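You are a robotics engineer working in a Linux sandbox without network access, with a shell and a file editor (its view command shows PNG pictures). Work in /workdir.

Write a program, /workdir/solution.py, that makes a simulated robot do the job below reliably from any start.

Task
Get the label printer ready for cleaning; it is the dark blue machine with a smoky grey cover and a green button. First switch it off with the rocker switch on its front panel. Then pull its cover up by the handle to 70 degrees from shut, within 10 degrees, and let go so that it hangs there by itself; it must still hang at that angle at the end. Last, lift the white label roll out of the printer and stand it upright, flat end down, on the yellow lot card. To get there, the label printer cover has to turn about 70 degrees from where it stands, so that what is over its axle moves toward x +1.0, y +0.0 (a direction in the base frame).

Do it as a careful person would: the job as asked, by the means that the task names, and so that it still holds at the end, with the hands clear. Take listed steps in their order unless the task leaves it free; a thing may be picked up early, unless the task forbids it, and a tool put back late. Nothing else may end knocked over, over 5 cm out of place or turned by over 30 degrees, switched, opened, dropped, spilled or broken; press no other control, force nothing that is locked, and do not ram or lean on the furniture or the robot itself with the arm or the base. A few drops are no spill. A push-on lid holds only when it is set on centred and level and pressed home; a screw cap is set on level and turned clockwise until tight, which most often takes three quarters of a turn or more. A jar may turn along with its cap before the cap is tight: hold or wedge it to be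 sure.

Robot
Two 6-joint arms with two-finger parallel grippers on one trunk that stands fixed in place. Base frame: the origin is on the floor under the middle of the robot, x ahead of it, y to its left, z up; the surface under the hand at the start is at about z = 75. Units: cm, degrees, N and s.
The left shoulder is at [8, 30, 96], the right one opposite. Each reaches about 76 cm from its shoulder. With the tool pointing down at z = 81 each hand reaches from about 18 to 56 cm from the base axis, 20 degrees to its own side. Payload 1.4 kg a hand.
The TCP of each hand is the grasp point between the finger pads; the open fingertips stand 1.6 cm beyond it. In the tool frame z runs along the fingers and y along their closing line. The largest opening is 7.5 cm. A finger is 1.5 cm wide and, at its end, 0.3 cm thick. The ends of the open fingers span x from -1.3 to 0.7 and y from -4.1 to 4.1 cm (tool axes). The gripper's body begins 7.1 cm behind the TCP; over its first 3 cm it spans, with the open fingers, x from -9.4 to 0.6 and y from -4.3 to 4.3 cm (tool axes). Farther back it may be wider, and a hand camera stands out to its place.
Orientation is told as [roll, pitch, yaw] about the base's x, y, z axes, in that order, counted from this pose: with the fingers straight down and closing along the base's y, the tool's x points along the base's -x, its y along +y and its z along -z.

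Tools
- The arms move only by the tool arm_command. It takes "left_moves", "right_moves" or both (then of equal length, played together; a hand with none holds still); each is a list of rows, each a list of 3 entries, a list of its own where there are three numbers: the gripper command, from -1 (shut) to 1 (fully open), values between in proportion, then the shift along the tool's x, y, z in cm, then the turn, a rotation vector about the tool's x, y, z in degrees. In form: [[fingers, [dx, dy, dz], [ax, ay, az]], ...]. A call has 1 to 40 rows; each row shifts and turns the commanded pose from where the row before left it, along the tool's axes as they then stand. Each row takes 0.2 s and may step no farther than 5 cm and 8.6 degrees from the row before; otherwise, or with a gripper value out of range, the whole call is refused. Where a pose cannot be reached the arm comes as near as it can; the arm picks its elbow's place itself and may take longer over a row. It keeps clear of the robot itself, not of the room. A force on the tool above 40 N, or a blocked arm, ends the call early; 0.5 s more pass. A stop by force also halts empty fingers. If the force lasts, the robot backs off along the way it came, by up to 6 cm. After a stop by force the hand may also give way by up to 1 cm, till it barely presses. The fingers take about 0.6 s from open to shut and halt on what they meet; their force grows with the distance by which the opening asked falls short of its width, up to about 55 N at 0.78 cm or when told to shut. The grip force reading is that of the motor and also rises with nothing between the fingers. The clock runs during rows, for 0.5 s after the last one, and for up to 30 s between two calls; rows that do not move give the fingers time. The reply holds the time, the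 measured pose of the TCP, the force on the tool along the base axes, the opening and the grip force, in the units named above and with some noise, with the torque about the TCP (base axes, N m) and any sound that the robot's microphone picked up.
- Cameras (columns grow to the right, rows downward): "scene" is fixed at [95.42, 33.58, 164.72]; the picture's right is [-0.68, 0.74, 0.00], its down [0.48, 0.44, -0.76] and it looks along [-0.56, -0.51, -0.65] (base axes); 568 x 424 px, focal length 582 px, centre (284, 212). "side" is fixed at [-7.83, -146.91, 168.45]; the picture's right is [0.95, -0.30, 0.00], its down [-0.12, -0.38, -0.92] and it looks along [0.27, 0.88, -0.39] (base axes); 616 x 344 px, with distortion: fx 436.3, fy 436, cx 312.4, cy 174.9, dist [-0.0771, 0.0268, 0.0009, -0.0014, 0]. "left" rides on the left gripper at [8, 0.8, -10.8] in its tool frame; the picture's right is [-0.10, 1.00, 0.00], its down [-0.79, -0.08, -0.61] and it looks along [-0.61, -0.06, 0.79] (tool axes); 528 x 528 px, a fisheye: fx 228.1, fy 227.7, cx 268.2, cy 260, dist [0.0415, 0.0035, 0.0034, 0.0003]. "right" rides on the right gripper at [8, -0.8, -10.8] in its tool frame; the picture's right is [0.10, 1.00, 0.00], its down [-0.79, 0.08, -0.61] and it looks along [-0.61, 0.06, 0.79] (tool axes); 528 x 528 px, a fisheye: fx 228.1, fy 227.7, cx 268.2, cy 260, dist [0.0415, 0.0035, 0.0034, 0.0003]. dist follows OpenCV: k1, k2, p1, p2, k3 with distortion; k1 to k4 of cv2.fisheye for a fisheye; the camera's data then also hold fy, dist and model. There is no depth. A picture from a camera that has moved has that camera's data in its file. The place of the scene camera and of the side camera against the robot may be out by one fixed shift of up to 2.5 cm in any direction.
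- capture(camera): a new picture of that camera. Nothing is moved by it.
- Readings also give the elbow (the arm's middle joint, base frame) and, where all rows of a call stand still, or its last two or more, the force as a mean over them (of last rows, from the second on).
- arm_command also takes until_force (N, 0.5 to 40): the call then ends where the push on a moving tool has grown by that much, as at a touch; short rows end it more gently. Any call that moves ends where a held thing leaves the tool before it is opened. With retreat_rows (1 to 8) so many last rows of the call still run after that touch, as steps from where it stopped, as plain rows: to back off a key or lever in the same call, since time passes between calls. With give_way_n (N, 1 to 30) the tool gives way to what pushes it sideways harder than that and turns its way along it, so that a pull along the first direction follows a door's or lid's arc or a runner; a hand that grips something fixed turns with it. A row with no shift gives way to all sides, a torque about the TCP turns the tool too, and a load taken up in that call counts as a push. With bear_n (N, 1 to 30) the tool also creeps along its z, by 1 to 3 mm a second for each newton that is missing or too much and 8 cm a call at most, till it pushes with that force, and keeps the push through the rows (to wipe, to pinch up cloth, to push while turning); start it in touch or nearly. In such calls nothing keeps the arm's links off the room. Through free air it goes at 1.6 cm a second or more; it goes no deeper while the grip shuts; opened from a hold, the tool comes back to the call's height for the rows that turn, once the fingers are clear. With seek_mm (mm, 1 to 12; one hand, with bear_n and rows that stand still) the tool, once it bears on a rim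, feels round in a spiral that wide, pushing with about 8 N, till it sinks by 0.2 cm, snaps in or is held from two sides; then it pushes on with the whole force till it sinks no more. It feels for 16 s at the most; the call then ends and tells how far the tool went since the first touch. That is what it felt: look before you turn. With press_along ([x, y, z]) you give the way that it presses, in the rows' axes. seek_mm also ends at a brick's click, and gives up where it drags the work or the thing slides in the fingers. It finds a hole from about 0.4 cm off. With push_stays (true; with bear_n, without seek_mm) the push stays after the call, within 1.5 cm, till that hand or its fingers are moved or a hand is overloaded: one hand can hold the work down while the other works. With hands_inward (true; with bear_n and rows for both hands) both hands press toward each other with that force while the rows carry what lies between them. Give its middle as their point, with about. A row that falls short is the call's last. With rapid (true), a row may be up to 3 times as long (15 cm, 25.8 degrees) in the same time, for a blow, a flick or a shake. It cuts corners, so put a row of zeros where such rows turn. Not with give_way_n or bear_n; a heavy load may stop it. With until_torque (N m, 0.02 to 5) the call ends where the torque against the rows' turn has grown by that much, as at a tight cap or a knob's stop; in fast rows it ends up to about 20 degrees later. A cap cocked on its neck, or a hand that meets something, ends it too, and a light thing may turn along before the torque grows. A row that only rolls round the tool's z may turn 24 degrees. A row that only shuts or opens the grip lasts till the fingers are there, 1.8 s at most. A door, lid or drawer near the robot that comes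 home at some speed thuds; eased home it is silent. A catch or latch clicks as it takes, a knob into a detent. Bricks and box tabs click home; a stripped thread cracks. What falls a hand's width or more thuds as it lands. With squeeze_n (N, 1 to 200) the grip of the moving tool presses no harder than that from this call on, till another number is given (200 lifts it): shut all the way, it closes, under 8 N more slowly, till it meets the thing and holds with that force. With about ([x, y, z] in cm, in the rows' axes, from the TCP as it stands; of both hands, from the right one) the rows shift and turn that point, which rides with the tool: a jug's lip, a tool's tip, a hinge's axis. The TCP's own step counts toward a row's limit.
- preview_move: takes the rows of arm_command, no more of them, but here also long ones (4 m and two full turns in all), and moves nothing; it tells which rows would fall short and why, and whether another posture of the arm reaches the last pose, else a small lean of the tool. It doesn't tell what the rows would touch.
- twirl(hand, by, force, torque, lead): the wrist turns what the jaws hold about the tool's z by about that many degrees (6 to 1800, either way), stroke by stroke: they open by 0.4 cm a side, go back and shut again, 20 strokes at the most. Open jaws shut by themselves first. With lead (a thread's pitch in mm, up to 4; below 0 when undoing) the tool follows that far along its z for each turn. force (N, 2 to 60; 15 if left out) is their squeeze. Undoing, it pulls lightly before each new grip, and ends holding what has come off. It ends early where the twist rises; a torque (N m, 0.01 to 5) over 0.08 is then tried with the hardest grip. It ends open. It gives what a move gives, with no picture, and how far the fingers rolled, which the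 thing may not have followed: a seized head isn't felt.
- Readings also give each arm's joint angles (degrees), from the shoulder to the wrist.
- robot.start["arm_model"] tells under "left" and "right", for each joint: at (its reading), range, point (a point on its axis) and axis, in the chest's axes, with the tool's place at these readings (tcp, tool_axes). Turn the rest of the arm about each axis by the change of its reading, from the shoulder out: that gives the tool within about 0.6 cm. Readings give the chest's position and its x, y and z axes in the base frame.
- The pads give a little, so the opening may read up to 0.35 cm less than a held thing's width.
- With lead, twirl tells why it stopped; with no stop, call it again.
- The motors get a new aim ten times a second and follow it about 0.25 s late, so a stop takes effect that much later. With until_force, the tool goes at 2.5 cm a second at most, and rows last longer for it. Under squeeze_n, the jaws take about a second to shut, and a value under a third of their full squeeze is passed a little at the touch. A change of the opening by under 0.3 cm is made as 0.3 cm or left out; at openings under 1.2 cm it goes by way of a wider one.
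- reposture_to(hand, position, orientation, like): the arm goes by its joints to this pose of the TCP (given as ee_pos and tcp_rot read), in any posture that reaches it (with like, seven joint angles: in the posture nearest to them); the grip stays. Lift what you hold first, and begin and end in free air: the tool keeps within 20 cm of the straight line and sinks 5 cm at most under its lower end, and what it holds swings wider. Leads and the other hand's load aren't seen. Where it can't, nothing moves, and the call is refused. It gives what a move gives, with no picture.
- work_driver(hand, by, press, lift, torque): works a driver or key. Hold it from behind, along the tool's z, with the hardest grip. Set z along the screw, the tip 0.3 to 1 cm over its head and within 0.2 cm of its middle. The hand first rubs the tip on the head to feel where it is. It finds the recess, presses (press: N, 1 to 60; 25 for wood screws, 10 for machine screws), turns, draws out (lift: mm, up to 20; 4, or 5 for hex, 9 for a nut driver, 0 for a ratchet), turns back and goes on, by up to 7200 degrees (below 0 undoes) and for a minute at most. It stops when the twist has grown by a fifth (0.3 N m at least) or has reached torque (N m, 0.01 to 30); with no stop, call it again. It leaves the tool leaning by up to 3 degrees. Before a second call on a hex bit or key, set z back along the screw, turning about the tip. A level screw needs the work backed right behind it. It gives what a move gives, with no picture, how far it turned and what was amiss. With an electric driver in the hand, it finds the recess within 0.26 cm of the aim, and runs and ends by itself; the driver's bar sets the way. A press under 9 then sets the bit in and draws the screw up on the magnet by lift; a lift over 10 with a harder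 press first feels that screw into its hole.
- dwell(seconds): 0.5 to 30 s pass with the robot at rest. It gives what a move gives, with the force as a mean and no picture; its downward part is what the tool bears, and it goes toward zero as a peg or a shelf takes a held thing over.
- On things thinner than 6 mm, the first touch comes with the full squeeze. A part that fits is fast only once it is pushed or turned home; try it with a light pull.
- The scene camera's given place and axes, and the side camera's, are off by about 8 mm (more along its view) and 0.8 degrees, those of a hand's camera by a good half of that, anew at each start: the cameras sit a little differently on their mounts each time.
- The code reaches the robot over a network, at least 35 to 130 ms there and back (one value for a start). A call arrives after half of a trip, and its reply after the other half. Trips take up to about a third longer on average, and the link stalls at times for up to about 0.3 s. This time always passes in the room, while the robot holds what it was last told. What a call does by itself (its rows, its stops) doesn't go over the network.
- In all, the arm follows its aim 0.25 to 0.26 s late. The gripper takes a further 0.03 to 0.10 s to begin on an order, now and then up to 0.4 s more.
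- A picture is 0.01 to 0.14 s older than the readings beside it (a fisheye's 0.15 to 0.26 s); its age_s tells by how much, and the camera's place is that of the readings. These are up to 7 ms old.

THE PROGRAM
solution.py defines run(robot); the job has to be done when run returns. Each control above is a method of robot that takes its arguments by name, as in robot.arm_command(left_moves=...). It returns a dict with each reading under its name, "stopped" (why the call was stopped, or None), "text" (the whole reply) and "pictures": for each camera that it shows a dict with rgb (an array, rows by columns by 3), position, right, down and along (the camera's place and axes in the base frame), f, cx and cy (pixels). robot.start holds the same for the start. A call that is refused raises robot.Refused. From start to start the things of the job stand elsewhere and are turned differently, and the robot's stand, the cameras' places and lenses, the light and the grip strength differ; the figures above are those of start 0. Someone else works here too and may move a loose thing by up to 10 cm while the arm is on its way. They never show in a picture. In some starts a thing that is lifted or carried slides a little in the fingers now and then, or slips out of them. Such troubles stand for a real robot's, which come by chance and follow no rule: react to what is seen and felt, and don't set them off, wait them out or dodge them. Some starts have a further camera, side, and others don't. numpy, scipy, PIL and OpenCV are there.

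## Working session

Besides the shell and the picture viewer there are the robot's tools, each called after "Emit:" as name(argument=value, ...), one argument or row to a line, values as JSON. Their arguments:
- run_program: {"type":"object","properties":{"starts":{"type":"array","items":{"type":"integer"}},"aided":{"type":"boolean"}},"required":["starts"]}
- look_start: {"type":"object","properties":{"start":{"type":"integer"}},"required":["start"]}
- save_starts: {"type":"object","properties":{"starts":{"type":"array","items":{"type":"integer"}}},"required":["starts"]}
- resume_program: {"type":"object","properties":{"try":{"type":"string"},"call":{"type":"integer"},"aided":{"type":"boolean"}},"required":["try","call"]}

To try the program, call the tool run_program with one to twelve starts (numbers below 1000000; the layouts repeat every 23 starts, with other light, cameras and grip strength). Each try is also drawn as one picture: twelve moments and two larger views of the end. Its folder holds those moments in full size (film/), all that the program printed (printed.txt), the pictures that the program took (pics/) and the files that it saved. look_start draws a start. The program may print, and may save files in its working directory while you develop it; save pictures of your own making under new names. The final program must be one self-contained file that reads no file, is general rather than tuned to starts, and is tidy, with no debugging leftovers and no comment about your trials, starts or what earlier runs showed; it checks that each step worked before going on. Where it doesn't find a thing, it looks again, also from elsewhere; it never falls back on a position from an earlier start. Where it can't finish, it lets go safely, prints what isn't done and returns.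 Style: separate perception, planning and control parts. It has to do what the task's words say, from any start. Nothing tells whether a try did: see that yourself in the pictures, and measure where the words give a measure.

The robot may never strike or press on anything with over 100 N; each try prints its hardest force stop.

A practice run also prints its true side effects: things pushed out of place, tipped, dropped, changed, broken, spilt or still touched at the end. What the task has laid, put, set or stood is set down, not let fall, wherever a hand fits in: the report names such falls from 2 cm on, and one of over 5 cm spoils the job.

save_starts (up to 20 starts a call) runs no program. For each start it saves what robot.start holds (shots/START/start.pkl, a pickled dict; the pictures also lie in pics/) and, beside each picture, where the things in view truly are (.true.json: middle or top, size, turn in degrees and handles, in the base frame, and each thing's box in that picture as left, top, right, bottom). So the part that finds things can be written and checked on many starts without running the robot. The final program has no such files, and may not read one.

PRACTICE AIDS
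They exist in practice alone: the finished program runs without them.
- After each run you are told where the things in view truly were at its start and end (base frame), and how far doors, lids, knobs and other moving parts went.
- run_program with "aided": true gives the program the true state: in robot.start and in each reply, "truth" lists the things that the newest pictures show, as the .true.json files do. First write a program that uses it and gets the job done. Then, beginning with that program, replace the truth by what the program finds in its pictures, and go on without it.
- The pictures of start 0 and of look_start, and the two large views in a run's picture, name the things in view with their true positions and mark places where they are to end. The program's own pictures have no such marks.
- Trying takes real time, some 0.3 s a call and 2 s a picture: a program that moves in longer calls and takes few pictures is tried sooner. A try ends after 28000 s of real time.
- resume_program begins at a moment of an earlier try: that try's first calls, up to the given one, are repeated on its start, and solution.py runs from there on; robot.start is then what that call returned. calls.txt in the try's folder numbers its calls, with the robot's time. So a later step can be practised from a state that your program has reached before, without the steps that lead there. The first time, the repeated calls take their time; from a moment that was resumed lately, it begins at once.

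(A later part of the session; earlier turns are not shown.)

Emit:
run_program(
  starts=[1012,1013,1014,1015,1016,1017,1018,1019,1020,1022],
)

```text
start 1012: the program ran to its end; ended at 192 s after 152 calls; force stops 0; side effects: none; picture: runs/022_start1012/film.png
truly, at the start (base frame, cm): label printer power switch middle [43.2, -6.2, 82.8], turned to 50.0 degrees (shut 0.0, open 50.0); label printer cover middle [62.9, -15.0, 92.8], turned to -0.0 degrees (shut 0.0, open 100.0); lot card middle [24.0, -12.0, 75.0], turned -85.0 degrees; date coder heat switch middle [42.3, 29.0, 81.8], turned to -0.0 degrees (shut 0.0, open 50.0); label printer print button middle [44.0, -22.8, 82.9], slid to -0.0 (shut 0.0, open 0.5); check weigher power switch middle [44.2, -42.2, 82.8], turned to 50.0 degrees (shut 0.0, open 50.0); pre-inked stamp middle [30.0, -26.0, 78.9], turned -90.0 degrees; packing list middle [27.0, 15.0, 75.0], its own corners [[18.9, 5.0, 75.0], [33.6, 4.0, 75.0], [35.1, 25.0, 75.0], [20.4, 26.0, 75.0]], 100% lying open; sample pouch middle [27.0, 47.0, 75.2]; pouch sealer time dial middle [42.9, 57.0, 82.2], turned to 0.0 degrees (shut 0.0, open 120.0); check weigher pan middle [60.5, -53.0, 86.8], slid to -0.0 (shut -0.3, open 1.1); date coder arm middle [65.0, 19.0, 105.8], turned to -0.0 degrees (shut 0.0, open 34.0); check weigher tare button middle [45.0, -63.0, 82.9], slid to -0.0 (shut 0.0, open 0.5); pouch sealer power switch middle [43.2, 64.5, 82.8], turned to 50.0 degrees (shut 0.0, open 50.0); sample pouch middle [27.0, 63.0, 75.2]; pouch sealer arm middle [62.4, 60.0, 96.4], turned to -0.0 degrees (shut 0.0, open 32.0)
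truly, at the end (base frame, cm): label printer power switch middle [42.3, -6.2, 81.8], turned to -0.0 degrees (shut 0.0, open 50.0); label printer cover middle [70.6, -15.0, 101.8], turned to 69.6 degrees (shut 0.0, open 100.0); started label roll middle [24.3, -12.1, 77.8], turned 75.0 degrees; lot card middle [24.2, -11.8, 75.0], turned -85.0 degrees; date coder heat switch middle [42.3, 29.0, 81.8], turned to -0.0 degrees (shut 0.0, open 50.0); packing list middle [27.0, 15.0, 75.0], its own corners [[18.9, 5.0, 75.0], [33.6, 4.0, 75.0], [35.1, 25.0, 75.0], [20.4, 26.0, 75.0]], 100% lying open; sample pouch middle [27.0, 47.0, 75.2]; label printer print button middle [44.0, -22.8, 82.9], slid to -0.0 (shut 0.0, open 0.5); pouch sealer time dial middle [42.9, 57.0, 82.2], turned to 0.0 degrees (shut 0.0, open 120.0); pre-inked stamp middle [30.0, -26.0, 78.9], turned -90.0 degrees; date coder arm middle [65.0, 19.0, 105.8], turned to -0.0 degrees (shut 0.0, open 34.0); pouch sealer power switch middle [43.2, 64.5, 82.8], turned to 50.0 degrees (shut 0.0, open 50.0); check weigher power switch middle [44.2, -42.2, 82.8], turned to 50.0 degrees (shut 0.0, open 50.0); sample pouch middle [27.0, 63.0, 75.2]; pouch sealer arm middle [62.4, 60.0, 96.4], turned to -0.0 degrees (shut 0.0, open 32.0)
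truly, parts that move: label printer power switch turns from 0 (shut) to 50 (open) degrees: 50 at the start, -0 to 50 on the way, -0 at the end; label printer cover turns from 0 (shut) to 100 (open) degrees: -0 at the start, -0 to 69.6 on the way, 69.6 at the end; date coder heat switch turns from 0 (shut) to 50 (open) degrees: -0 at the start, -0 to -0 on the way, -0 at the end; label printer print button slides from 0 (shut) to 5 (open) mm: -0 at the start, -0 to -0 on the way, -0 at the end; check weigher power switch turns from 0 (shut) to 50 (open) degrees: 50 at the start, 50 to 50 on the way, 50 at the end; pouch sealer time dial turns from 0 (shut) to 120 (open) degrees: 0 at the start, 0 to 0 on the way, 0 at the end; check weigher pan slides from -3 (shut) to 11 (open) mm: -0 at the start, -0 to -0 on the way, -0 at the end; date coder arm turns from 0 (shut) to 34 (open) degrees: -0 at the start, -0 to -0 on the way, -0 at the end
The printer is off, its cover hangs at 70 degrees and the roll stands on the lot card.

start 1013: the program ran to its end; ended at 180 s after 135 calls; force stops 1, the hardest at 40 N; side effects: none; picture: runs/022_start1013/film.png
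truly, at the start (base frame, cm): label printer power switch middle [48.2, -1.2, 82.8], turned to 50.0 degrees (shut 0.0, open 50.0); label printer cover middle [67.9, -10.0, 92.8], turned to -0.0 degrees (shut 0.0, open 100.0); lot card middle [29.0, -7.0, 75.0], turned -85.0 degrees; date coder heat switch middle [47.3, 34.0, 81.8], turned to -0.0 degrees (shut 0.0, open 50.0); check weigher power switch middle [49.2, -37.2, 82.8], turned to 50.0 degrees (shut 0.0, open 50.0); pre-inked stamp middle [35.0, -21.0, 78.9], turned -90.0 degrees; label printer print button middle [49.0, -17.8, 82.9], slid to -0.0 (shut 0.0, open 0.5); packing list middle [32.0, 20.0, 75.0], its own corners [[23.9, 10.0, 75.0], [38.6, 9.0, 75.0], [40.1, 30.0, 75.0], [25.4, 31.0, 75.0]], 100% lying open; sample pouch middle [32.0, 52.0, 75.2]; check weigher tare button middle [50.0, -58.0, 82.9], slid to -0.0 (shut 0.0, open 0.5); check weigher pan middle [65.5, -48.0, 86.8], slid to -0.0 (shut -0.3, open 1.1); pouch sealer time dial middle [47.9, 62.0, 82.2], turned to 0.0 degrees (shut 0.0, open 120.0); date coder arm middle [70.0, 24.0, 105.8], turned to -0.0 degrees (shut 0.0, open 34.0); pouch sealer power switch middle [48.2, 69.5, 82.8], turned to 50.0 degrees (shut 0.0, open 50.0); sample pouch middle [32.0, 68.0, 75.2]; code scanner power switch middle [49.2, -72.0, 82.8], turned to 50.0 degrees (shut 0.0, open 50.0)
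truly, at the end (base frame, cm): label printer power switch middle [47.3, -1.2, 81.8], turned to -0.0 degrees (shut 0.0, open 50.0); label printer cover middle [75.4, -10.0, 101.7], turned to 68.5 degrees (shut 0.0, open 100.0); started label roll middle [29.5, -6.4, 77.8], turned -172.0 degrees; lot card middle [29.4, -6.6, 75.0], turned -85.0 degrees; date coder heat switch middle [47.3, 34.0, 81.8], turned to -0.0 degrees (shut 0.0, open 50.0); packing list middle [32.0, 20.0, 75.0], its own corners [[23.9, 10.0, 75.0], [38.6, 9.0, 75.0], [40.1, 30.0, 75.0], [25.4, 31.0, 75.0]], 100% lying open; label printer print button middle [49.0, -17.8, 82.9], slid to -0.0 (shut 0.0, open 0.5); sample pouch middle [32.0, 52.0, 75.2]; pre-inked stamp middle [35.0, -21.0, 78.9], turned -90.0 degrees; pouch sealer time dial middle [47.9, 62.0, 82.2], turned to 0.0 degrees (shut 0.0, open 120.0); date coder arm middle [70.0, 24.0, 105.8], turned to -0.0 degrees (shut 0.0, open 34.0); check weigher power switch middle [49.2, -37.2, 82.8], turned to 50.0 degrees (shut 0.0, open 50.0); pouch sealer power switch middle [48.2, 69.5, 82.8], turned to 50.0 degrees (shut 0.0, open 50.0); sample pouch middle [32.0, 68.0, 75.2]
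truly, parts that move: label printer power switch turns from 0 (shut) to 50 (open) degrees: 50 at the start, -0 to 50 on the way, -0 at the end; label printer cover turns from 0 (shut) to 100 (open) degrees: -0 at the start, -0 to 69.1 on the way, 68.5 at the end; date coder heat switch turns from 0 (shut) to 50 (open) degrees: -0 at the start, -0 to -0 on the way, -0 at the end; check weigher power switch turns from 0 (shut) to 50 (open) degrees: 50 at the start, 50 to 50 on the way, 50 at the end; label printer print button slides from 0 (shut) to 5 (open) mm: -0 at the start, -0 to -0 on the way, -0 at the end; check weigher tare button slides from 0 (shut) to 5 (open) mm: -0 at the start, -0 to -0 on the way, -0 at the end; check weigher pan slides from -3 (shut) to 11 (open) mm: -0 at the start, -0 to -0 on the way, -0 at the end; pouch sealer time dial turns from 0 (shut) to 120 (open) degrees: 0 at the start, 0 to 0 on the way, 0 at the end
The printer is off, its cover hangs at 71 degrees and the roll stands on the lot card.

start 1014: the program ran to its end; ended at 179 s after 138 calls; force stops 0; side effects: none; picture: runs/022_start1014/film.png
truly, at the start (base frame, cm): label printer power switch middle [48.2, -11.2, 82.8], turned to 50.0 degrees (shut 0.0, open 50.0); label printer cover middle [67.9, -20.0, 92.8], turned to -0.0 degrees (shut 0.0, open 100.0); lot card middle [29.0, -17.0, 75.0], turned -85.0 degrees; label printer print button middle [49.0, -27.8, 82.9], slid to -0.0 (shut 0.0, open 0.5); date coder heat switch middle [47.3, 24.0, 81.8], turned to -0.0 degrees (shut 0.0, open 50.0); pre-inked stamp middle [35.0, -31.0, 78.9], turned -90.0 degrees; sample pouch middle [32.0, 42.0, 75.2]; check weigher power switch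 middle [49.2, -47.2, 82.8], turned to 50.0 degrees (shut 0.0, open 50.0); pouch sealer time dial middle [47.9, 52.0, 82.2], turned to 0.0 degrees (shut 0.0, open 120.0); packing list middle [32.0, 10.0, 75.0], its own corners [[23.9, 0.0, 75.0], [38.6, -1.0, 75.0], [40.1, 20.0, 75.0], [25.4, 21.0, 75.0]], 100% lying open; pouch sealer power switch middle [48.2, 59.5, 82.8], turned to 50.0 degrees (shut 0.0, open 50.0); sample pouch middle [32.0, 58.0, 75.2]; pouch sealer arm middle [67.4, 55.0, 96.4], turned to -0.0 degrees (shut 0.0, open 32.0); check weigher pan middle [65.5, -58.0, 86.8], slid to -0.0 (shut -0.3, open 1.1); date coder arm middle [70.0, 14.0, 105.8], turned to -0.0 degrees (shut 0.0, open 34.0); check weigher tare button middle [50.0, -68.0, 82.9], slid to -0.0 (shut 0.0, open 0.5)
truly, at the end (base frame, cm): label printer power switch middle [47.3, -11.2, 81.8], turned to -0.0 degrees (shut 0.0, open 50.0); label printer cover middle [75.5, -20.0, 101.7], turned to 68.9 degrees (shut 0.0, open 100.0); started label roll middle [29.1, -17.1, 77.8], turned 45.0 degrees; lot card middle [29.3, -16.8, 75.0], turned -85.0 degrees; date coder heat switch middle [47.3, 24.0, 81.8], turned to -0.0 degrees (shut 0.0, open 50.0); sample pouch middle [32.0, 42.0, 75.2]; pouch sealer time dial middle [47.9, 52.0, 82.2], turned to 0.0 degrees (shut 0.0, open 120.0); packing list middle [32.0, 10.0, 75.0], its own corners [[23.9, 0.0, 75.0], [38.6, -1.0, 75.0], [40.1, 20.0, 75.0], [25.4, 21.0, 75.0]], 100% lying open; label printer print button middle [49.0, -27.8, 82.9], slid to -0.0 (shut 0.0, open 0.5); pouch sealer power switch middle [48.2, 59.5, 82.8], turned to 50.0 degrees (shut 0.0, open 50.0); sample pouch middle [32.0, 58.0, 75.2]; pre-inked stamp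 middle [35.0, -31.0, 78.9], turned -90.0 degrees; check weigher power switch middle [49.2, -47.2, 82.8], turned to 50.0 degrees (shut 0.0, open 50.0); pouch sealer arm middle [67.4, 55.0, 96.4], turned to -0.0 degrees (shut 0.0, open 32.0); date coder arm middle [70.0, 14.0, 105.8], turned to -0.0 degrees (shut 0.0, open 34.0)
truly, parts that move: label printer power switch turns from 0 (shut) to 50 (open) degrees: 50 at the start, -0 to 50 on the way, -0 at the end; label printer cover turns from 0 (shut) to 100 (open) degrees: -0 at the start, -0 to 69 on the way, 68.9 at the end; label printer print button slides from 0 (shut) to 5 (open) mm: -0 at the start, -0 to -0 on the way, -0 at the end; date coder heat switch turns from 0 (shut) to 50 (open) degrees: -0 at the start, -0 to -0 on the way, -0 at the end; check weigher power switch turns from 0 (shut) to 50 (open) degrees: 50 at the start, 50 to 50 on the way, 50 at the end; pouch sealer time dial turns from 0 (shut) to 120 (open) degrees: 0 at the start, 0 to 0 on the way, 0 at the end; pouch sealer power switch turns from 0 (shut) to 50 (open) degrees: 50 at the start, 50 to 50 on the way, 50 at the end; pouch sealer arm turns from 0 (shut) to 32 (open) degrees: -0 at the start, -0 to -0 on the way, -0 at the end
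The printer is off, its cover hangs at 69 degrees and the roll stands on the lot card.

start 1015: the program ran to its end; ended at 138 s after 111 calls; force stops 0; side effects: none; picture: runs/022_start1015/film.png
truly, at the start (base frame, cm): label printer power switch middle [48.2, -1.2, 82.8], turned to 50.0 degrees (shut 0.0, open 50.0); label printer cover middle [67.9, -10.0, 92.8], turned to -0.0 degrees (shut 0.0, open 100.0); lot card middle [29.0, -7.0, 75.0], turned -85.0 degrees; date coder heat switch middle [47.3, 34.0, 81.8], turned to -0.0 degrees (shut 0.0, open 50.0); check weigher power switch middle [49.2, -37.2, 82.8], turned to 50.0 degrees (shut 0.0, open 50.0); pre-inked stamp middle [35.0, -21.0, 78.9], turned -90.0 degrees; label printer print button middle [49.0, -17.8, 82.9], slid to -0.0 (shut 0.0, open 0.5); packing list middle [32.0, 20.0, 75.0], its own corners [[23.9, 10.0, 75.0], [38.6, 9.0, 75.0], [40.1, 30.0, 75.0], [25.4, 31.0, 75.0]], 100% lying open; sample pouch middle [32.0, 52.0, 75.2]; check weigher tare button middle [50.0, -58.0, 82.9], slid to -0.0 (shut 0.0, open 0.5); check weigher pan middle [65.5, -48.0, 86.8], slid to -0.0 (shut -0.3, open 1.1); pouch sealer time dial middle [47.9, 62.0, 82.2], turned to 0.0 degrees (shut 0.0, open 120.0); date coder arm middle [70.0, 24.0, 105.8], turned to -0.0 degrees (shut 0.0, open 34.0); pouch sealer power switch middle [48.2, 69.5, 82.8], turned to 50.0 degrees (shut 0.0, open 50.0); sample pouch middle [32.0, 68.0, 75.2]; code scanner power switch middle [49.2, -72.0, 82.8], turned to 50.0 degrees (shut 0.0, open 50.0)
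truly, at the end (base frame, cm): label printer power switch middle [47.3, -1.2, 81.8], turned to -0.0 degrees (shut 0.0, open 50.0); label printer cover middle [75.8, -10.0, 101.8], turned to 70.9 degrees (shut 0.0, open 100.0); started label roll middle [29.2, -6.9, 77.8], turned -171.0 degrees; lot card middle [29.3, -6.7, 75.0], turned -85.0 degrees; date coder heat switch middle [47.3, 34.0, 81.8], turned to -0.0 degrees (shut 0.0, open 50.0); packing list middle [32.0, 20.0, 75.0], its own corners [[23.9, 10.0, 75.0], [38.6, 9.0, 75.0], [40.1, 30.0, 75.0], [25.4, 31.0, 75.0]], 100% lying open; label printer print button middle [49.0, -17.8, 82.9], slid to -0.0 (shut 0.0, open 0.5); sample pouch middle [32.0, 52.0, 75.2]; pre-inked stamp middle [35.0, -21.0, 78.9], turned -90.0 degrees; pouch sealer time dial middle [47.9, 62.0, 82.2], turned to 0.0 degrees (shut 0.0, open 120.0); date coder arm middle [70.0, 24.0, 105.8], turned to -0.0 degrees (shut 0.0, open 34.0); check weigher power switch middle [49.2, -37.2, 82.8], turned to 50.0 degrees (shut 0.0, open 50.0); pouch sealer power switch middle [48.2, 69.5, 82.8], turned to 50.0 degrees (shut 0.0, open 50.0); sample pouch middle [32.0, 68.0, 75.2]
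truly, parts that move: label printer power switch turns from 0 (shut) to 50 (open) degrees: 50 at the start, -0 to 50 on the way, -0 at the end; label printer cover turns from 0 (shut) to 100 (open) degrees: -0 at the start, -0 to 70.9 on the way, 70.9 at the end; date coder heat switch turns from 0 (shut) to 50 (open) degrees: -0 at the start, -0 to -0 on the way, -0 at the end; check weigher power switch turns from 0 (shut) to 50 (open) degrees: 50 at the start, 50 to 50 on the way, 50 at the end; label printer print button slides from 0 (shut) to 5 (open) mm: -0 at the start, -0 to -0 on the way, -0 at the end; check weigher tare button slides from 0 (shut) to 5 (open) mm: -0 at the start, -0 to -0 on the way, -0 at the end; check weigher pan slides from -3 (shut) to 11 (open) mm: -0 at the start, -0 to -0 on the way, -0 at the end; pouch sealer time dial turns from 0 (shut) to 120 (open) degrees: 0 at the start, 0 to 0 on the way, 0 at the end
The printer is off, its cover hangs at 71 degrees and the roll stands on the lot card.

start 1016: the program ran to its end; ended at 142 s after 122 calls; force stops 0; side effects: none; picture: runs/022_start1016/film.png
truly, at the start (base frame, cm): label printer power switch middle [43.2, -11.2, 82.8], turned to 50.0 degrees (shut 0.0, open 50.0); label printer cover middle [62.9, -20.0, 92.8], turned to -0.0 degrees (shut 0.0, open 100.0); lot card middle [24.0, -17.0, 75.0], turned -85.0 degrees; label printer print button middle [44.0, -27.8, 82.9], slid to -0.0 (shut 0.0, open 0.5); date coder heat switch middle [42.3, 24.0, 81.8], turned to -0.0 degrees (shut 0.0, open 50.0); pre-inked stamp middle [30.0, -31.0, 78.9], turned -90.0 degrees; check weigher power switch middle [44.2, -47.2, 82.8], turned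 to 50.0 degrees (shut 0.0, open 50.0); sample pouch middle [27.0, 42.0, 75.2]; pouch sealer time dial middle [42.9, 52.0, 82.2], turned to 0.0 degrees (shut 0.0, open 120.0); packing list middle [27.0, 10.0, 75.0], its own corners [[18.9, 0.0, 75.0], [33.6, -1.0, 75.0], [35.1, 20.0, 75.0], [20.4, 21.0, 75.0]], 100% lying open; pouch sealer power switch middle [43.2, 59.5, 82.8], turned to 50.0 degrees (shut 0.0, open 50.0); sample pouch middle [27.0, 58.0, 75.2]; date coder arm middle [65.0, 14.0, 105.8], turned to -0.0 degrees (shut 0.0, open 34.0); check weigher pan middle [60.5, -58.0, 86.8], slid to -0.0 (shut -0.3, open 1.1); pouch sealer arm middle [62.4, 55.0, 96.4], turned to -0.0 degrees (shut 0.0, open 32.0); check weigher tare button middle [45.0, -68.0, 82.9], slid to -0.0 (shut 0.0, open 0.5)
truly, at the end (base frame, cm): label printer power switch middle [42.3, -11.2, 81.8], turned to -0.0 degrees (shut 0.0, open 50.0); label printer cover middle [70.5, -20.0, 101.7], turned to 69.0 degrees (shut 0.0, open 100.0); started label roll middle [23.9, -17.5, 77.8], turned 176.0 degrees; lot card middle [24.1, -16.9, 75.0], turned -85.0 degrees; date coder heat switch middle [42.3, 24.0, 81.8], turned to -0.0 degrees (shut 0.0, open 50.0); sample pouch middle [27.0, 42.0, 75.2]; pouch sealer time dial middle [42.9, 52.0, 82.2], turned to 0.0 degrees (shut 0.0, open 120.0); label printer print button middle [44.0, -27.8, 82.9], slid to -0.0 (shut 0.0, open 0.5); packing list middle [27.0, 10.0, 75.0], its own corners [[18.9, 0.0, 75.0], [33.6, -1.0, 75.0], [35.1, 20.0, 75.0], [20.4, 21.0, 75.0]], 100% lying open; pouch sealer power switch middle [43.2, 59.5, 82.8], turned to 50.0 degrees (shut 0.0, open 50.0); pre-inked stamp middle [30.0, -31.0, 78.9], turned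 -90.0 degrees; sample pouch middle [27.0, 58.0, 75.2]; date coder arm middle [65.0, 14.0, 105.8], turned to -0.0 degrees (shut 0.0, open 34.0); pouch sealer arm middle [62.4, 55.0, 96.4], turned to -0.0 degrees (shut 0.0, open 32.0); check weigher power switch middle [44.2, -47.2, 82.8], turned to 50.0 degrees (shut 0.0, open 50.0)
truly, parts that move: label printer power switch turns from 0 (shut) to 50 (open) degrees: 50 at the start, -0 to 50 on the way, -0 at the end; label printer cover turns from 0 (shut) to 100 (open) degrees: -0 at the start, -0 to 69.1 on the way, 69 at the end; label printer print button slides from 0 (shut) to 5 (open) mm: -0 at the start, -0 to -0 on the way, -0 at the end; date coder heat switch turns from 0 (shut) to 50 (open) degrees: -0 at the start, -0 to -0 on the way, -0 at the end; check weigher power switch turns from 0 (shut) to 50 (open) degrees: 50 at the start, 50 to 50 on the way, 50 at the end; pouch sealer time dial turns from 0 (shut) to 120 (open) degrees: 0 at the start, 0 to 0 on the way, 0 at the end; pouch sealer power switch turns from 0 (shut) to 50 (open) degrees: 50 at the start, 50 to 50 on the way, 50 at the end; date coder arm turns from 0 (shut) to 34 (open) degrees: -0 at the start, -0 to -0 on the way, -0 at the end
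The printer is off, its cover hangs at 71 degrees and the roll stands on the lot card.

start 1017: the program ran to its end; ended at 175 s after 132 calls; force stops 0; side effects: none; picture: runs/022_start1017/film.png
truly, at the start (base frame, cm): label printer power switch middle [48.2, -1.2, 82.8], turned to 50.0 degrees (shut 0.0, open 50.0); label printer cover middle [67.9, -10.0, 92.8], turned to -0.0 degrees (shut 0.0, open 100.0); lot card middle [29.0, -7.0, 75.0], turned -85.0 degrees; date coder heat switch middle [47.3, 34.0, 81.8], turned to -0.0 degrees (shut 0.0, open 50.0); check weigher power switch middle [49.2, -37.2, 82.8], turned to 50.0 degrees (shut 0.0, open 50.0); pre-inked stamp middle [35.0, -21.0, 78.9], turned -90.0 degrees; label printer print button middle [49.0, -17.8, 82.9], slid to -0.0 (shut 0.0, open 0.5); packing list middle [32.0, 20.0, 75.0], its own corners [[23.9, 10.0, 75.0], [38.6, 9.0, 75.0], [40.1, 30.0, 75.0], [25.4, 31.0, 75.0]], 100% lying open; sample pouch middle [32.0, 52.0, 75.2]; check weigher tare button middle [50.0, -58.0, 82.9], slid to -0.0 (shut 0.0, open 0.5); check weigher pan middle [65.5, -48.0, 86.8], slid to -0.0 (shut -0.3, open 1.1); pouch sealer time dial middle [47.9, 62.0, 82.2], turned to 0.0 degrees (shut 0.0, open 120.0); date coder arm middle [70.0, 24.0, 105.8], turned to -0.0 degrees (shut 0.0, open 34.0); pouch sealer power switch middle [48.2, 69.5, 82.8], turned to 50.0 degrees (shut 0.0, open 50.0); sample pouch middle [32.0, 68.0, 75.2]; code scanner power switch middle [49.2, -72.0, 82.8], turned to 50.0 degrees (shut 0.0, open 50.0)
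truly, at the end (base frame, cm): label printer power switch middle [47.3, -1.2, 81.8], turned to -0.0 degrees (shut 0.0, open 50.0); label printer cover middle [75.6, -10.0, 101.8], turned to 69.6 degrees (shut 0.0, open 100.0); started label roll middle [29.0, -6.7, 77.8], turned 28.0 degrees; lot card middle [29.1, -6.8, 75.0], turned -86.0 degrees; date coder heat switch middle [47.3, 34.0, 81.8], turned to -0.0 degrees (shut 0.0, open 50.0); packing list middle [32.0, 20.0, 75.0], its own corners [[23.9, 10.0, 75.0], [38.6, 9.0, 75.0], [40.1, 30.0, 75.0], [25.4, 31.0, 75.0]], 100% lying open; label printer print button middle [49.0, -17.8, 82.9], slid to -0.0 (shut 0.0, open 0.5); sample pouch middle [32.0, 52.0, 75.2]; pre-inked stamp middle [35.0, -21.0, 78.9], turned -90.0 degrees; pouch sealer time dial middle [47.9, 62.0, 82.2], turned to 0.0 degrees (shut 0.0, open 120.0); date coder arm middle [70.0, 24.0, 105.8], turned to -0.0 degrees (shut 0.0, open 34.0); check weigher power switch middle [49.2, -37.2, 82.8], turned to 50.0 degrees (shut 0.0, open 50.0); pouch sealer power switch middle [48.2, 69.5, 82.8], turned to 50.0 degrees (shut 0.0, open 50.0); sample pouch middle [32.0, 68.0, 75.2]
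truly, parts that move: label printer power switch turns from 0 (shut) to 50 (open) degrees: 50 at the start, -0 to 50 on the way, -0 at the end; label printer cover turns from 0 (shut) to 100 (open) degrees: -0 at the start, -0 to 69.7 on the way, 69.6 at the end; date coder heat switch turns from 0 (shut) to 50 (open) degrees: -0 at the start, -0 to -0 on the way, -0 at the end; check weigher power switch turns from 0 (shut) to 50 (open) degrees: 50 at the start, 50 to 50 on the way, 50 at the end; label printer print button slides from 0 (shut) to 5 (open) mm: -0 at the start, -0 to -0 on the way, -0 at the end; check weigher tare button slides from 0 (shut) to 5 (open) mm: -0 at the start, -0 to -0 on the way, -0 at the end; check weigher pan slides from -3 (shut) to 11 (open) mm: -0 at the start, -0 to -0 on the way, -0 at the end; pouch sealer time dial turns from 0 (shut) to 120 (open) degrees: 0 at the start, 0 to 0 on the way, 0 at the end
The printer is off, its cover hangs at 72 degrees and the roll stands on the lot card.

start 1018: the program ran to its end; ended at 172 s after 134 calls; force stops 0; side effects: none; picture: runs/022_start1018/film.png
truly, at the start (base frame, cm): label printer power switch middle [48.2, -1.2, 82.8], turned to 50.0 degrees (shut 0.0, open 50.0); label printer cover middle [67.9, -10.0, 92.8], turned to -0.0 degrees (shut 0.0, open 100.0); lot card middle [29.0, -7.0, 75.0], turned -85.0 degrees; date coder heat switch middle [47.3, 34.0, 81.8], turned to -0.0 degrees (shut 0.0, open 50.0); check weigher power switch middle [49.2, -37.2, 82.8], turned to 50.0 degrees (shut 0.0, open 50.0); pre-inked stamp middle [35.0, -21.0, 78.9], turned -90.0 degrees; label printer print button middle [49.0, -17.8, 82.9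], slid to -0.0 (shut 0.0, open 0.5); packing list middle [32.0, 20.0, 75.0], its own corners [[23.9, 10.0, 75.0], [38.6, 9.0, 75.0], [40.1, 30.0, 75.0], [25.4, 31.0, 75.0]], 100% lying open; sample pouch middle [32.0, 52.0, 75.2]; check weigher tare button middle [50.0, -58.0, 82.9], slid to -0.0 (shut 0.0, open 0.5); check weigher pan middle [65.5, -48.0, 86.8], slid to -0.0 (shut -0.3, open 1.1); pouch sealer time dial middle [47.9, 62.0, 82.2], turned to 0.0 degrees (shut 0.0, open 120.0); date coder arm middle [70.0, 24.0, 105.8], turned to -0.0 degrees (shut 0.0, open 34.0); pouch sealer power switch middle [48.2, 69.5, 82.8], turned to 50.0 degrees (shut 0.0, open 50.0); sample pouch middle [32.0, 68.0, 75.2]; code scanner power switch middle [49.2, -72.0, 82.8], turned to 50.0 degrees (shut 0.0, open 50.0)
truly, at the end (base frame, cm): label printer power switch middle [47.3, -1.2, 81.8], turned to -0.0 degrees (shut 0.0, open 50.0); label printer cover middle [75.8, -10.0, 101.8], turned to 70.5 degrees (shut 0.0, open 100.0); started label roll middle [28.9, -7.1, 77.8], turned 144.0 degrees; lot card middle [29.0, -7.0, 75.0], turned -85.0 degrees; date coder heat switch middle [47.3, 34.0, 81.8], turned to -0.0 degrees (shut 0.0, open 50.0); packing list middle [32.0, 20.0, 75.0], its own corners [[23.9, 10.0, 75.0], [38.6, 9.0, 75.0], [40.1, 30.0, 75.0], [25.4, 31.0, 75.0]], 100% lying open; label printer print button middle [49.0, -17.8, 82.9], slid to -0.0 (shut 0.0, open 0.5); sample pouch middle [32.0, 52.0, 75.2]; pre-inked stamp middle [35.0, -21.0, 78.9], turned -90.0 degrees; pouch sealer time dial middle [47.9, 62.0, 82.2], turned to 0.0 degrees (shut 0.0, open 120.0); date coder arm middle [70.0, 24.0, 105.8], turned to -0.0 degrees (shut 0.0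, open 34.0); check weigher power switch middle [49.2, -37.2, 82.8], turned to 50.0 degrees (shut 0.0, open 50.0); pouch sealer power switch middle [48.2, 69.5, 82.8], turned to 50.0 degrees (shut 0.0, open 50.0); sample pouch middle [32.0, 68.0, 75.2]
truly, parts that move: label printer power switch turns from 0 (shut) to 50 (open) degrees: 50 at the start, -0 to 50 on the way, -0 at the end; label printer cover turns from 0 (shut) to 100 (open) degrees: -0 at the start, -0 to 70.5 on the way, 70.5 at the end; date coder heat switch turns from 0 (shut) to 50 (open) degrees: -0 at the start, -0 to -0 on the way, -0 at the end; check weigher power switch turns from 0 (shut) to 50 (open) degrees: 50 at the start, 50 to 50 on the way, 50 at the end; label printer print button slides from 0 (shut) to 5 (open) mm: -0 at the start, -0 to -0 on the way, -0 at the end; check weigher tare button slides from 0 (shut) to 5 (open) mm: -0 at the start, -0 to -0 on the way, -0 at the end; check weigher pan slides from -3 (shut) to 11 (open) mm: -0 at the start, -0 to -0 on the way, -0 at the end; pouch sealer time dial turns from 0 (shut) to 120 (open) degrees: 0 at the start, 0 to 0 on the way, 0 at the end
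The printer is off, its cover hangs at 72 degrees and the roll stands on the lot card.

start 1019: the program ran to its end; ended at 186 s after 134 calls; force stops 0; side effects: none; picture: runs/022_start1019/film.png
truly, at the start (base frame, cm): label printer power switch middle [48.2, -1.2, 82.8], turned to 50.0 degrees (shut 0.0, open 50.0); label printer cover middle [67.9, -10.0, 92.8], turned to -0.0 degrees (shut 0.0, open 100.0); lot card middle [29.0, -7.0, 75.0], turned -85.0 degrees; date coder heat switch middle [47.3, 34.0, 81.8], turned to -0.0 degrees (shut 0.0, open 50.0); check weigher power switch middle [49.2, -37.2, 82.8], turned to 50.0 degrees (shut 0.0, open 50.0); pre-inked stamp middle [35.0, -21.0, 78.9], turned -90.0 degrees; label printer print button middle [49.0, -17.8, 82.9], slid to -0.0 (shut 0.0, open 0.5); packing list middle [32.0, 20.0, 75.0], its own corners [[23.9, 10.0, 75.0], [38.6, 9.0, 75.0], [40.1, 30.0, 75.0], [25.4, 31.0, 75.0]], 100% lying open; sample pouch middle [32.0, 52.0, 75.2]; check weigher tare button middle [50.0, -58.0, 82.9], slid to -0.0 (shut 0.0, open 0.5); check weigher pan middle [65.5, -48.0, 86.8], slid to -0.0 (shut -0.3, open 1.1); pouch sealer time dial middle [47.9, 62.0, 82.2], turned to 0.0 degrees (shut 0.0, open 120.0); date coder arm middle [70.0, 24.0, 105.8], turned to -0.0 degrees (shut 0.0, open 34.0); pouch sealer power switch middle [48.2, 69.5, 82.8], turned to 50.0 degrees (shut 0.0, open 50.0); sample pouch middle [32.0, 68.0, 75.2]; code scanner power switch middle [49.2, -72.0, 82.8], turned to 50.0 degrees (shut 0.0, open 50.0)
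truly, at the end (base frame, cm): label printer power switch middle [47.3, -1.2, 81.8], turned to -0.0 degrees (shut 0.0, open 50.0); label printer cover middle [75.4, -10.0, 101.7], turned to 68.5 degrees (shut 0.0, open 100.0); started label roll middle [29.3, -6.7, 77.8], turned 154.0 degrees; lot card middle [29.6, -6.5, 75.0], turned -86.0 degrees; date coder heat switch middle [47.3, 34.0, 81.8], turned to -0.0 degrees (shut 0.0, open 50.0); packing list middle [32.0, 20.0, 75.0], its own corners [[23.9, 10.0, 75.0], [38.6, 9.0, 75.0], [40.1, 30.0, 75.0], [25.4, 31.0, 75.0]], 100% lying open; label printer print button middle [49.0, -17.8, 82.9], slid to -0.0 (shut 0.0, open 0.5); sample pouch middle [32.0, 52.0, 75.2]; pre-inked stamp middle [35.0, -21.0, 78.9], turned -90.0 degrees; pouch sealer time dial middle [47.9, 62.0, 82.2], turned to 0.0 degrees (shut 0.0, open 120.0); date coder arm middle [70.0, 24.0, 105.8], turned to -0.0 degrees (shut 0.0, open 34.0); check weigher power switch middle [49.2, -37.2, 82.8], turned to 50.0 degrees (shut 0.0, open 50.0); pouch sealer power switch middle [48.2, 69.5, 82.8], turned to 50.0 degrees (shut 0.0, open 50.0); sample pouch middle [32.0, 68.0, 75.2]
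truly, parts that move: label printer power switch turns from 0 (shut) to 50 (open) degrees: 50 at the start, -0 to 50 on the way, -0 at the end; label printer cover turns from 0 (shut) to 100 (open) degrees: -0 at the start, -0 to 68.5 on the way, 68.5 at the end; date coder heat switch turns from 0 (shut) to 50 (open) degrees: -0 at the start, -0 to -0 on the way, -0 at the end; check weigher power switch turns from 0 (shut) to 50 (open) degrees: 50 at the start, 50 to 50 on the way, 50 at the end; label printer print button slides from 0 (shut) to 5 (open) mm: -0 at the start, -0 to -0 on the way, -0 at the end; check weigher tare button slides from 0 (shut) to 5 (open) mm: -0 at the start, -0 to -0 on the way, -0 at the end; check weigher pan slides from -3 (shut) to 11 (open) mm: -0 at the start, -0 to -0 on the way, -0 at the end; pouch sealer time dial turns from 0 (shut) to 120 (open) degrees: 0 at the start, 0 to 0 on the way, 0 at the end
The printer is off, its cover hangs at 70 degrees and the roll stands on the lot card.

start 1020: the program ran to its end; ended at 169 s after 130 calls; force stops 0; side effects: none; picture: runs/022_start1020/film.png
truly, at the start (base frame, cm): label printer power switch middle [48.2, -6.2, 82.8], turned to 50.0 degrees (shut 0.0, open 50.0); label printer cover middle [67.9, -15.0, 92.8], turned to -0.0 degrees (shut 0.0, open 100.0); lot card middle [29.0, -12.0, 75.0], turned -85.0 degrees; date coder heat switch middle [47.3, 29.0, 81.8], turned to -0.0 degrees (shut 0.0, open 50.0); pre-inked stamp middle [35.0, -26.0, 78.9], turned -90.0 degrees; label printer print button middle [49.0, -22.8, 82.9], slid to -0.0 (shut 0.0, open 0.5); check weigher power switch middle [49.2, -42.2, 82.8], turned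 to 50.0 degrees (shut 0.0, open 50.0); packing list middle [32.0, 15.0, 75.0], its own corners [[23.9, 5.0, 75.0], [38.6, 4.0, 75.0], [40.1, 25.0, 75.0], [25.4, 26.0, 75.0]], 100% lying open; sample pouch middle [32.0, 47.0, 75.2]; pouch sealer time dial middle [47.9, 57.0, 82.2], turned to 0.0 degrees (shut 0.0, open 120.0); check weigher pan middle [65.5, -53.0, 86.8], slid to -0.0 (shut -0.3, open 1.1); check weigher tare button middle [50.0, -63.0, 82.9], slid to -0.0 (shut 0.0, open 0.5); pouch sealer power switch middle [48.2, 64.5, 82.8], turned to 50.0 degrees (shut 0.0, open 50.0); date coder arm middle [70.0, 19.0, 105.8], turned to -0.0 degrees (shut 0.0, open 34.0); sample pouch middle [32.0, 63.0, 75.2]; pouch sealer arm middle [67.4, 60.0, 96.4], turned to -0.0 degrees (shut 0.0, open 32.0)
truly, at the end (base frame, cm): label printer power switch middle [47.3, -6.2, 81.8], turned to -0.0 degrees (shut 0.0, open 50.0); label printer cover middle [75.5, -15.0, 101.7], turned to 69.2 degrees (shut 0.0, open 100.0); started label roll middle [29.3, -11.9, 77.8], turned -16.0 degrees; lot card middle [29.2, -11.9, 75.0], turned -85.0 degrees; date coder heat switch middle [47.3, 29.0, 81.8], turned to -0.0 degrees (shut 0.0, open 50.0); packing list middle [32.0, 15.0, 75.0], its own corners [[23.9, 5.0, 75.0], [38.6, 4.0, 75.0], [40.1, 25.0, 75.0], [25.4, 26.0, 75.0]], 100% lying open; sample pouch middle [32.0, 47.0, 75.2]; label printer print button middle [49.0, -22.8, 82.9], slid to -0.0 (shut 0.0, open 0.5); pouch sealer time dial middle [47.9, 57.0, 82.2], turned to 0.0 degrees (shut 0.0, open 120.0); pre-inked stamp middle [35.0, -26.0, 78.9], turned -90.0 degrees; pouch sealer power switch middle [48.2, 64.5, 82.8], turned to 50.0 degrees (shut 0.0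, open 50.0); date coder arm middle [70.0, 19.0, 105.8], turned to -0.0 degrees (shut 0.0, open 34.0); sample pouch middle [32.0, 63.0, 75.2]; check weigher power switch middle [49.2, -42.2, 82.8], turned to 50.0 degrees (shut 0.0, open 50.0); pouch sealer arm middle [67.4, 60.0, 96.4], turned to -0.0 degrees (shut 0.0, open 32.0)
truly, parts that move: label printer power switch turns from 0 (shut) to 50 (open) degrees: 50 at the start, -0 to 50 on the way, -0 at the end; label printer cover turns from 0 (shut) to 100 (open) degrees: -0 at the start, -0 to 69.2 on the way, 69.2 at the end; date coder heat switch turns from 0 (shut) to 50 (open) degrees: -0 at the start, -0 to -0 on the way, -0 at the end; label printer print button slides from 0 (shut) to 5 (open) mm: -0 at the start, -0 to -0 on the way, -0 at the end; check weigher power switch turns from 0 (shut) to 50 (open) degrees: 50 at the start, 50 to 50 on the way, 50 at the end; pouch sealer time dial turns from 0 (shut) to 120 (open) degrees: 0 at the start, 0 to 0 on the way, 0 at the end; check weigher pan slides from -3 (shut) to 11 (open) mm: -0 at the start, -0 to -0 on the way, -0 at the end; check weigher tare button slides from 0 (shut) to 5 (open) mm: -0 at the start, -0 to -0 on the way, -0 at the end
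The printer is off, its cover hangs at 71 degrees and the roll stands on the lot card.

start 1022: the program ran to its end; ended at 200 s after 153 calls; force stops 0; side effects: none; picture: runs/022_start1022/film.png
truly, at the start (base frame, cm): label printer power switch middle [48.2, 3.8, 82.8], turned to 50.0 degrees (shut 0.0, open 50.0); label printer cover middle [67.9, -5.0, 92.8], turned to -0.0 degrees (shut 0.0, open 100.0); lot card middle [29.0, -2.0, 75.0], turned -85.0 degrees; check weigher power switch middle [49.2, -32.2, 82.8], turned to 50.0 degrees (shut 0.0, open 50.0); date coder heat switch middle [47.3, 39.0, 81.8], turned to -0.0 degrees (shut 0.0, open 50.0); packing list middle [32.0, 25.0, 75.0], its own corners [[23.9, 15.0, 75.0], [38.6, 14.0, 75.0], [40.1, 35.0, 75.0], [25.4, 36.0, 75.0]], 100% lying open; pre-inked stamp middle [35.0, -16.0, 78.9], turned -90.0 degrees; label printer print button middle [49.0, -12.8, 82.9], slid to -0.0 (shut 0.0, open 0.5); check weigher tare button middle [50.0, -53.0, 82.9], slid to -0.0 (shut 0.0, open 0.5); check weigher pan middle [65.5, -43.0, 86.8], slid to -0.0 (shut -0.3, open 1.1); sample pouch middle [32.0, 57.0, 75.2]; date coder arm middle [70.0, 29.0, 105.8], turned to -0.0 degrees (shut 0.0, open 34.0); pouch sealer time dial middle [47.9, 67.0, 82.2], turned to 0.0 degrees (shut 0.0, open 120.0); code scanner power switch middle [49.2, -67.0, 82.8], turned to 50.0 degrees (shut 0.0, open 50.0)
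truly, at the end (base frame, cm): label printer power switch middle [47.3, 3.8, 81.8], turned to -0.0 degrees (shut 0.0, open 50.0); label printer cover middle [75.7, -5.0, 101.8], turned to 70.2 degrees (shut 0.0, open 100.0); started label roll middle [29.0, -1.7, 77.8], turned -105.0 degrees; lot card middle [28.9, -2.0, 75.0], turned -85.0 degrees; date coder heat switch middle [47.3, 39.0, 81.8], turned to -0.0 degrees (shut 0.0, open 50.0); packing list middle [32.0, 25.0, 75.0], its own corners [[23.9, 15.0, 75.0], [38.6, 14.0, 75.0], [40.1, 35.0, 75.0], [25.4, 36.0, 75.0]], 100% lying open; label printer print button middle [49.0, -12.8, 82.9], slid to -0.0 (shut 0.0, open 0.5); sample pouch middle [32.0, 57.0, 75.2]; pre-inked stamp middle [35.0, -16.0, 78.9], turned -90.0 degrees; date coder arm middle [70.0, 29.0, 105.8], turned to -0.0 degrees (shut 0.0, open 34.0); check weigher power switch middle [49.2, -32.2, 82.8], turned to 50.0 degrees (shut 0.0, open 50.0); pouch sealer time dial middle [47.9, 67.0, 82.2], turned to 0.0 degrees (shut 0.0, open 120.0)
truly, parts that move: label printer power switch turns from 0 (shut) to 50 (open) degrees: 50 at the start, -0 to 50 on the way, -0 at the end; label printer cover turns from 0 (shut) to 100 (open) degrees: -0 at the start, -0 to 70.3 on the way, 70.2 at the end; check weigher power switch turns from 0 (shut) to 50 (open) degrees: 50 at the start, 50 to 50 on the way, 50 at the end; date coder heat switch turns from 0 (shut) to 50 (open) degrees: -0 at the start, -0 to -0 on the way, -0 at the end; label printer print button slides from 0 (shut) to 5 (open) mm: -0 at the start, -0 to -0 on the way, -0 at the end; check weigher tare button slides from 0 (shut) to 5 (open) mm: -0 at the start, -0 to -0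 on the way, -0 at the end; check weigher pan slides from -3 (shut) to 11 (open) mm: -0 at the start, -0 to -0 on the way, -0 at the end; date coder arm turns from 0 (shut) to 34 (open) degrees: -0 at the start, -0 to -0 on the way, -0 at the end
The printer is off, its cover hangs at 69 degrees and the roll stands on the lot card.
```

```bash
cd /workdir && cmp solution.py keep/v1.py && echo same && wc -l solution.py && ls runs | tail -15 && cat runs/022_start1013/calls.txt | cut -c1-220 | head -120; cat runs/022_start1013/printed.txt; ls runs/022_start1013
```

```text
same
1261 solution.py
020_start6
021_start17
021_start20
021_start22
021_start23
022_start1012
022_start1013
022_start1014
022_start1015
022_start1016
022_start1017
022_start1018
022_start1019
022_start1020
022_start1022
1 1.6 s arm_command
2 3.6 s arm_command
3 3.7 s capture
4 5.8 s arm_command
5 8.0 s arm_command
6 8.1 s capture
7 10.6 s arm_command
8 10.7 s capture
9 12.4 s arm_command
10 12.5 s capture
11 13.8 s arm_command
12 15.1 s arm_command
13 16.1 s arm_command
14 17.1 s arm_command
15 18.4 s arm_command
16 19.6 s arm_command
17 20.8 s arm_command
18 22.1 s arm_command
19 23.2 s arm_command
20 24.4 s arm_command
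21 25.4 s arm_command
22 26.4 s arm_command
23 27.4 s arm_command
24 27.5 s capture
25 29.7 s arm_command
26 33.1 s arm_command
27 33.2 s capture
28 34.5 s arm_command
29 34.6 s capture
30 36.0 s arm_command
31 37.2 s arm_command
32 38.5 s arm_command
33 39.7 s arm_command
34 40.7 s arm_command
35 43.5 s arm_command
36 44.5 s arm_command
37 45.9 s arm_command
38 47.1 s arm_command
39 48.3 s arm_command
40 49.5 s arm_command
41 50.8 s arm_command
42 52.0 s arm_command
43 53.3 s arm_command
44 54.5 s arm_command
45 56.2 s arm_command
46 58.2 s arm_command
47 59.2 s arm_command
48 60.3 s arm_command
49 61.3 s arm_command
50 62.3 s arm_command
51 63.4 s arm_command
52 64.4 s arm_command
53 65.4 s arm_command
54 66.4 s arm_command
55 67.5 s arm_command
56 68.5 s arm_command
57 69.5 s arm_command
58 70.5 s arm_command
59 71.5 s arm_command
60 72.5 s arm_command
61 73.6 s arm_command
62 74.6 s arm_command
63 75.8 s arm_command
64 78.1 s arm_command
65 79.3 s arm_command
66 80.5 s arm_command
67 81.7 s arm_command
68 83.1 s arm_command
69 84.5 s arm_command
70 86.5 s arm_command
71 90.2 s arm_command
72 90.3 s capture
73 93.0 s arm_command
74 93.1 s capture
75 95.4 s arm_command
76 95.5 s capture
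77 100.4 s arm_command
78 100.5 s capture
79 102.2 s arm_command
80 103.6 s arm_command
81 105.0 s arm_command
82 106.2 s arm_command
83 107.4 s arm_command
84 108.7 s arm_command
85 109.7 s arm_command
86 110.9 s arm_command
87 112.1 s arm_command
88 113.3 s arm_command
89 114.8 s arm_command
90 116.0 s arm_command
91 117.2 s arm_command
92 118.4 s arm_command
93 119.6 s arm_command
94 120.8 s arm_command
95 122.1 s arm_command
96 125.3 s arm_command
97 128.5 s arm_command
98 128.6 s capture
99 131.0 s arm_command
100 131.2 s capture
101 132.6 s arm_command
102 134.0 s arm_command
103 135.4 s arm_command
104 136.6 s arm_command
105 137.8 s arm_command
106 139.0 s arm_command
107 140.2 s arm_command
108 141.3 s arm_command
109 143.8 s arm_command
110 147.1 s arm_command
111 149.3 s arm_command
112 149.4 s preview_move
113 152.6 s arm_command
114 152.8 s capture
115 153.1 s preview_move
116 155.1 s arm_command
117 156.3 s arm_command
118 157.7 s arm_command
119 158.9 s arm_command
120 160.2 s arm_command
The printer is off, its cover hangs at 71 degrees and the roll stands on the lot card.
calls.txt
film
film.png
pics
printed.txt
solution.py
```

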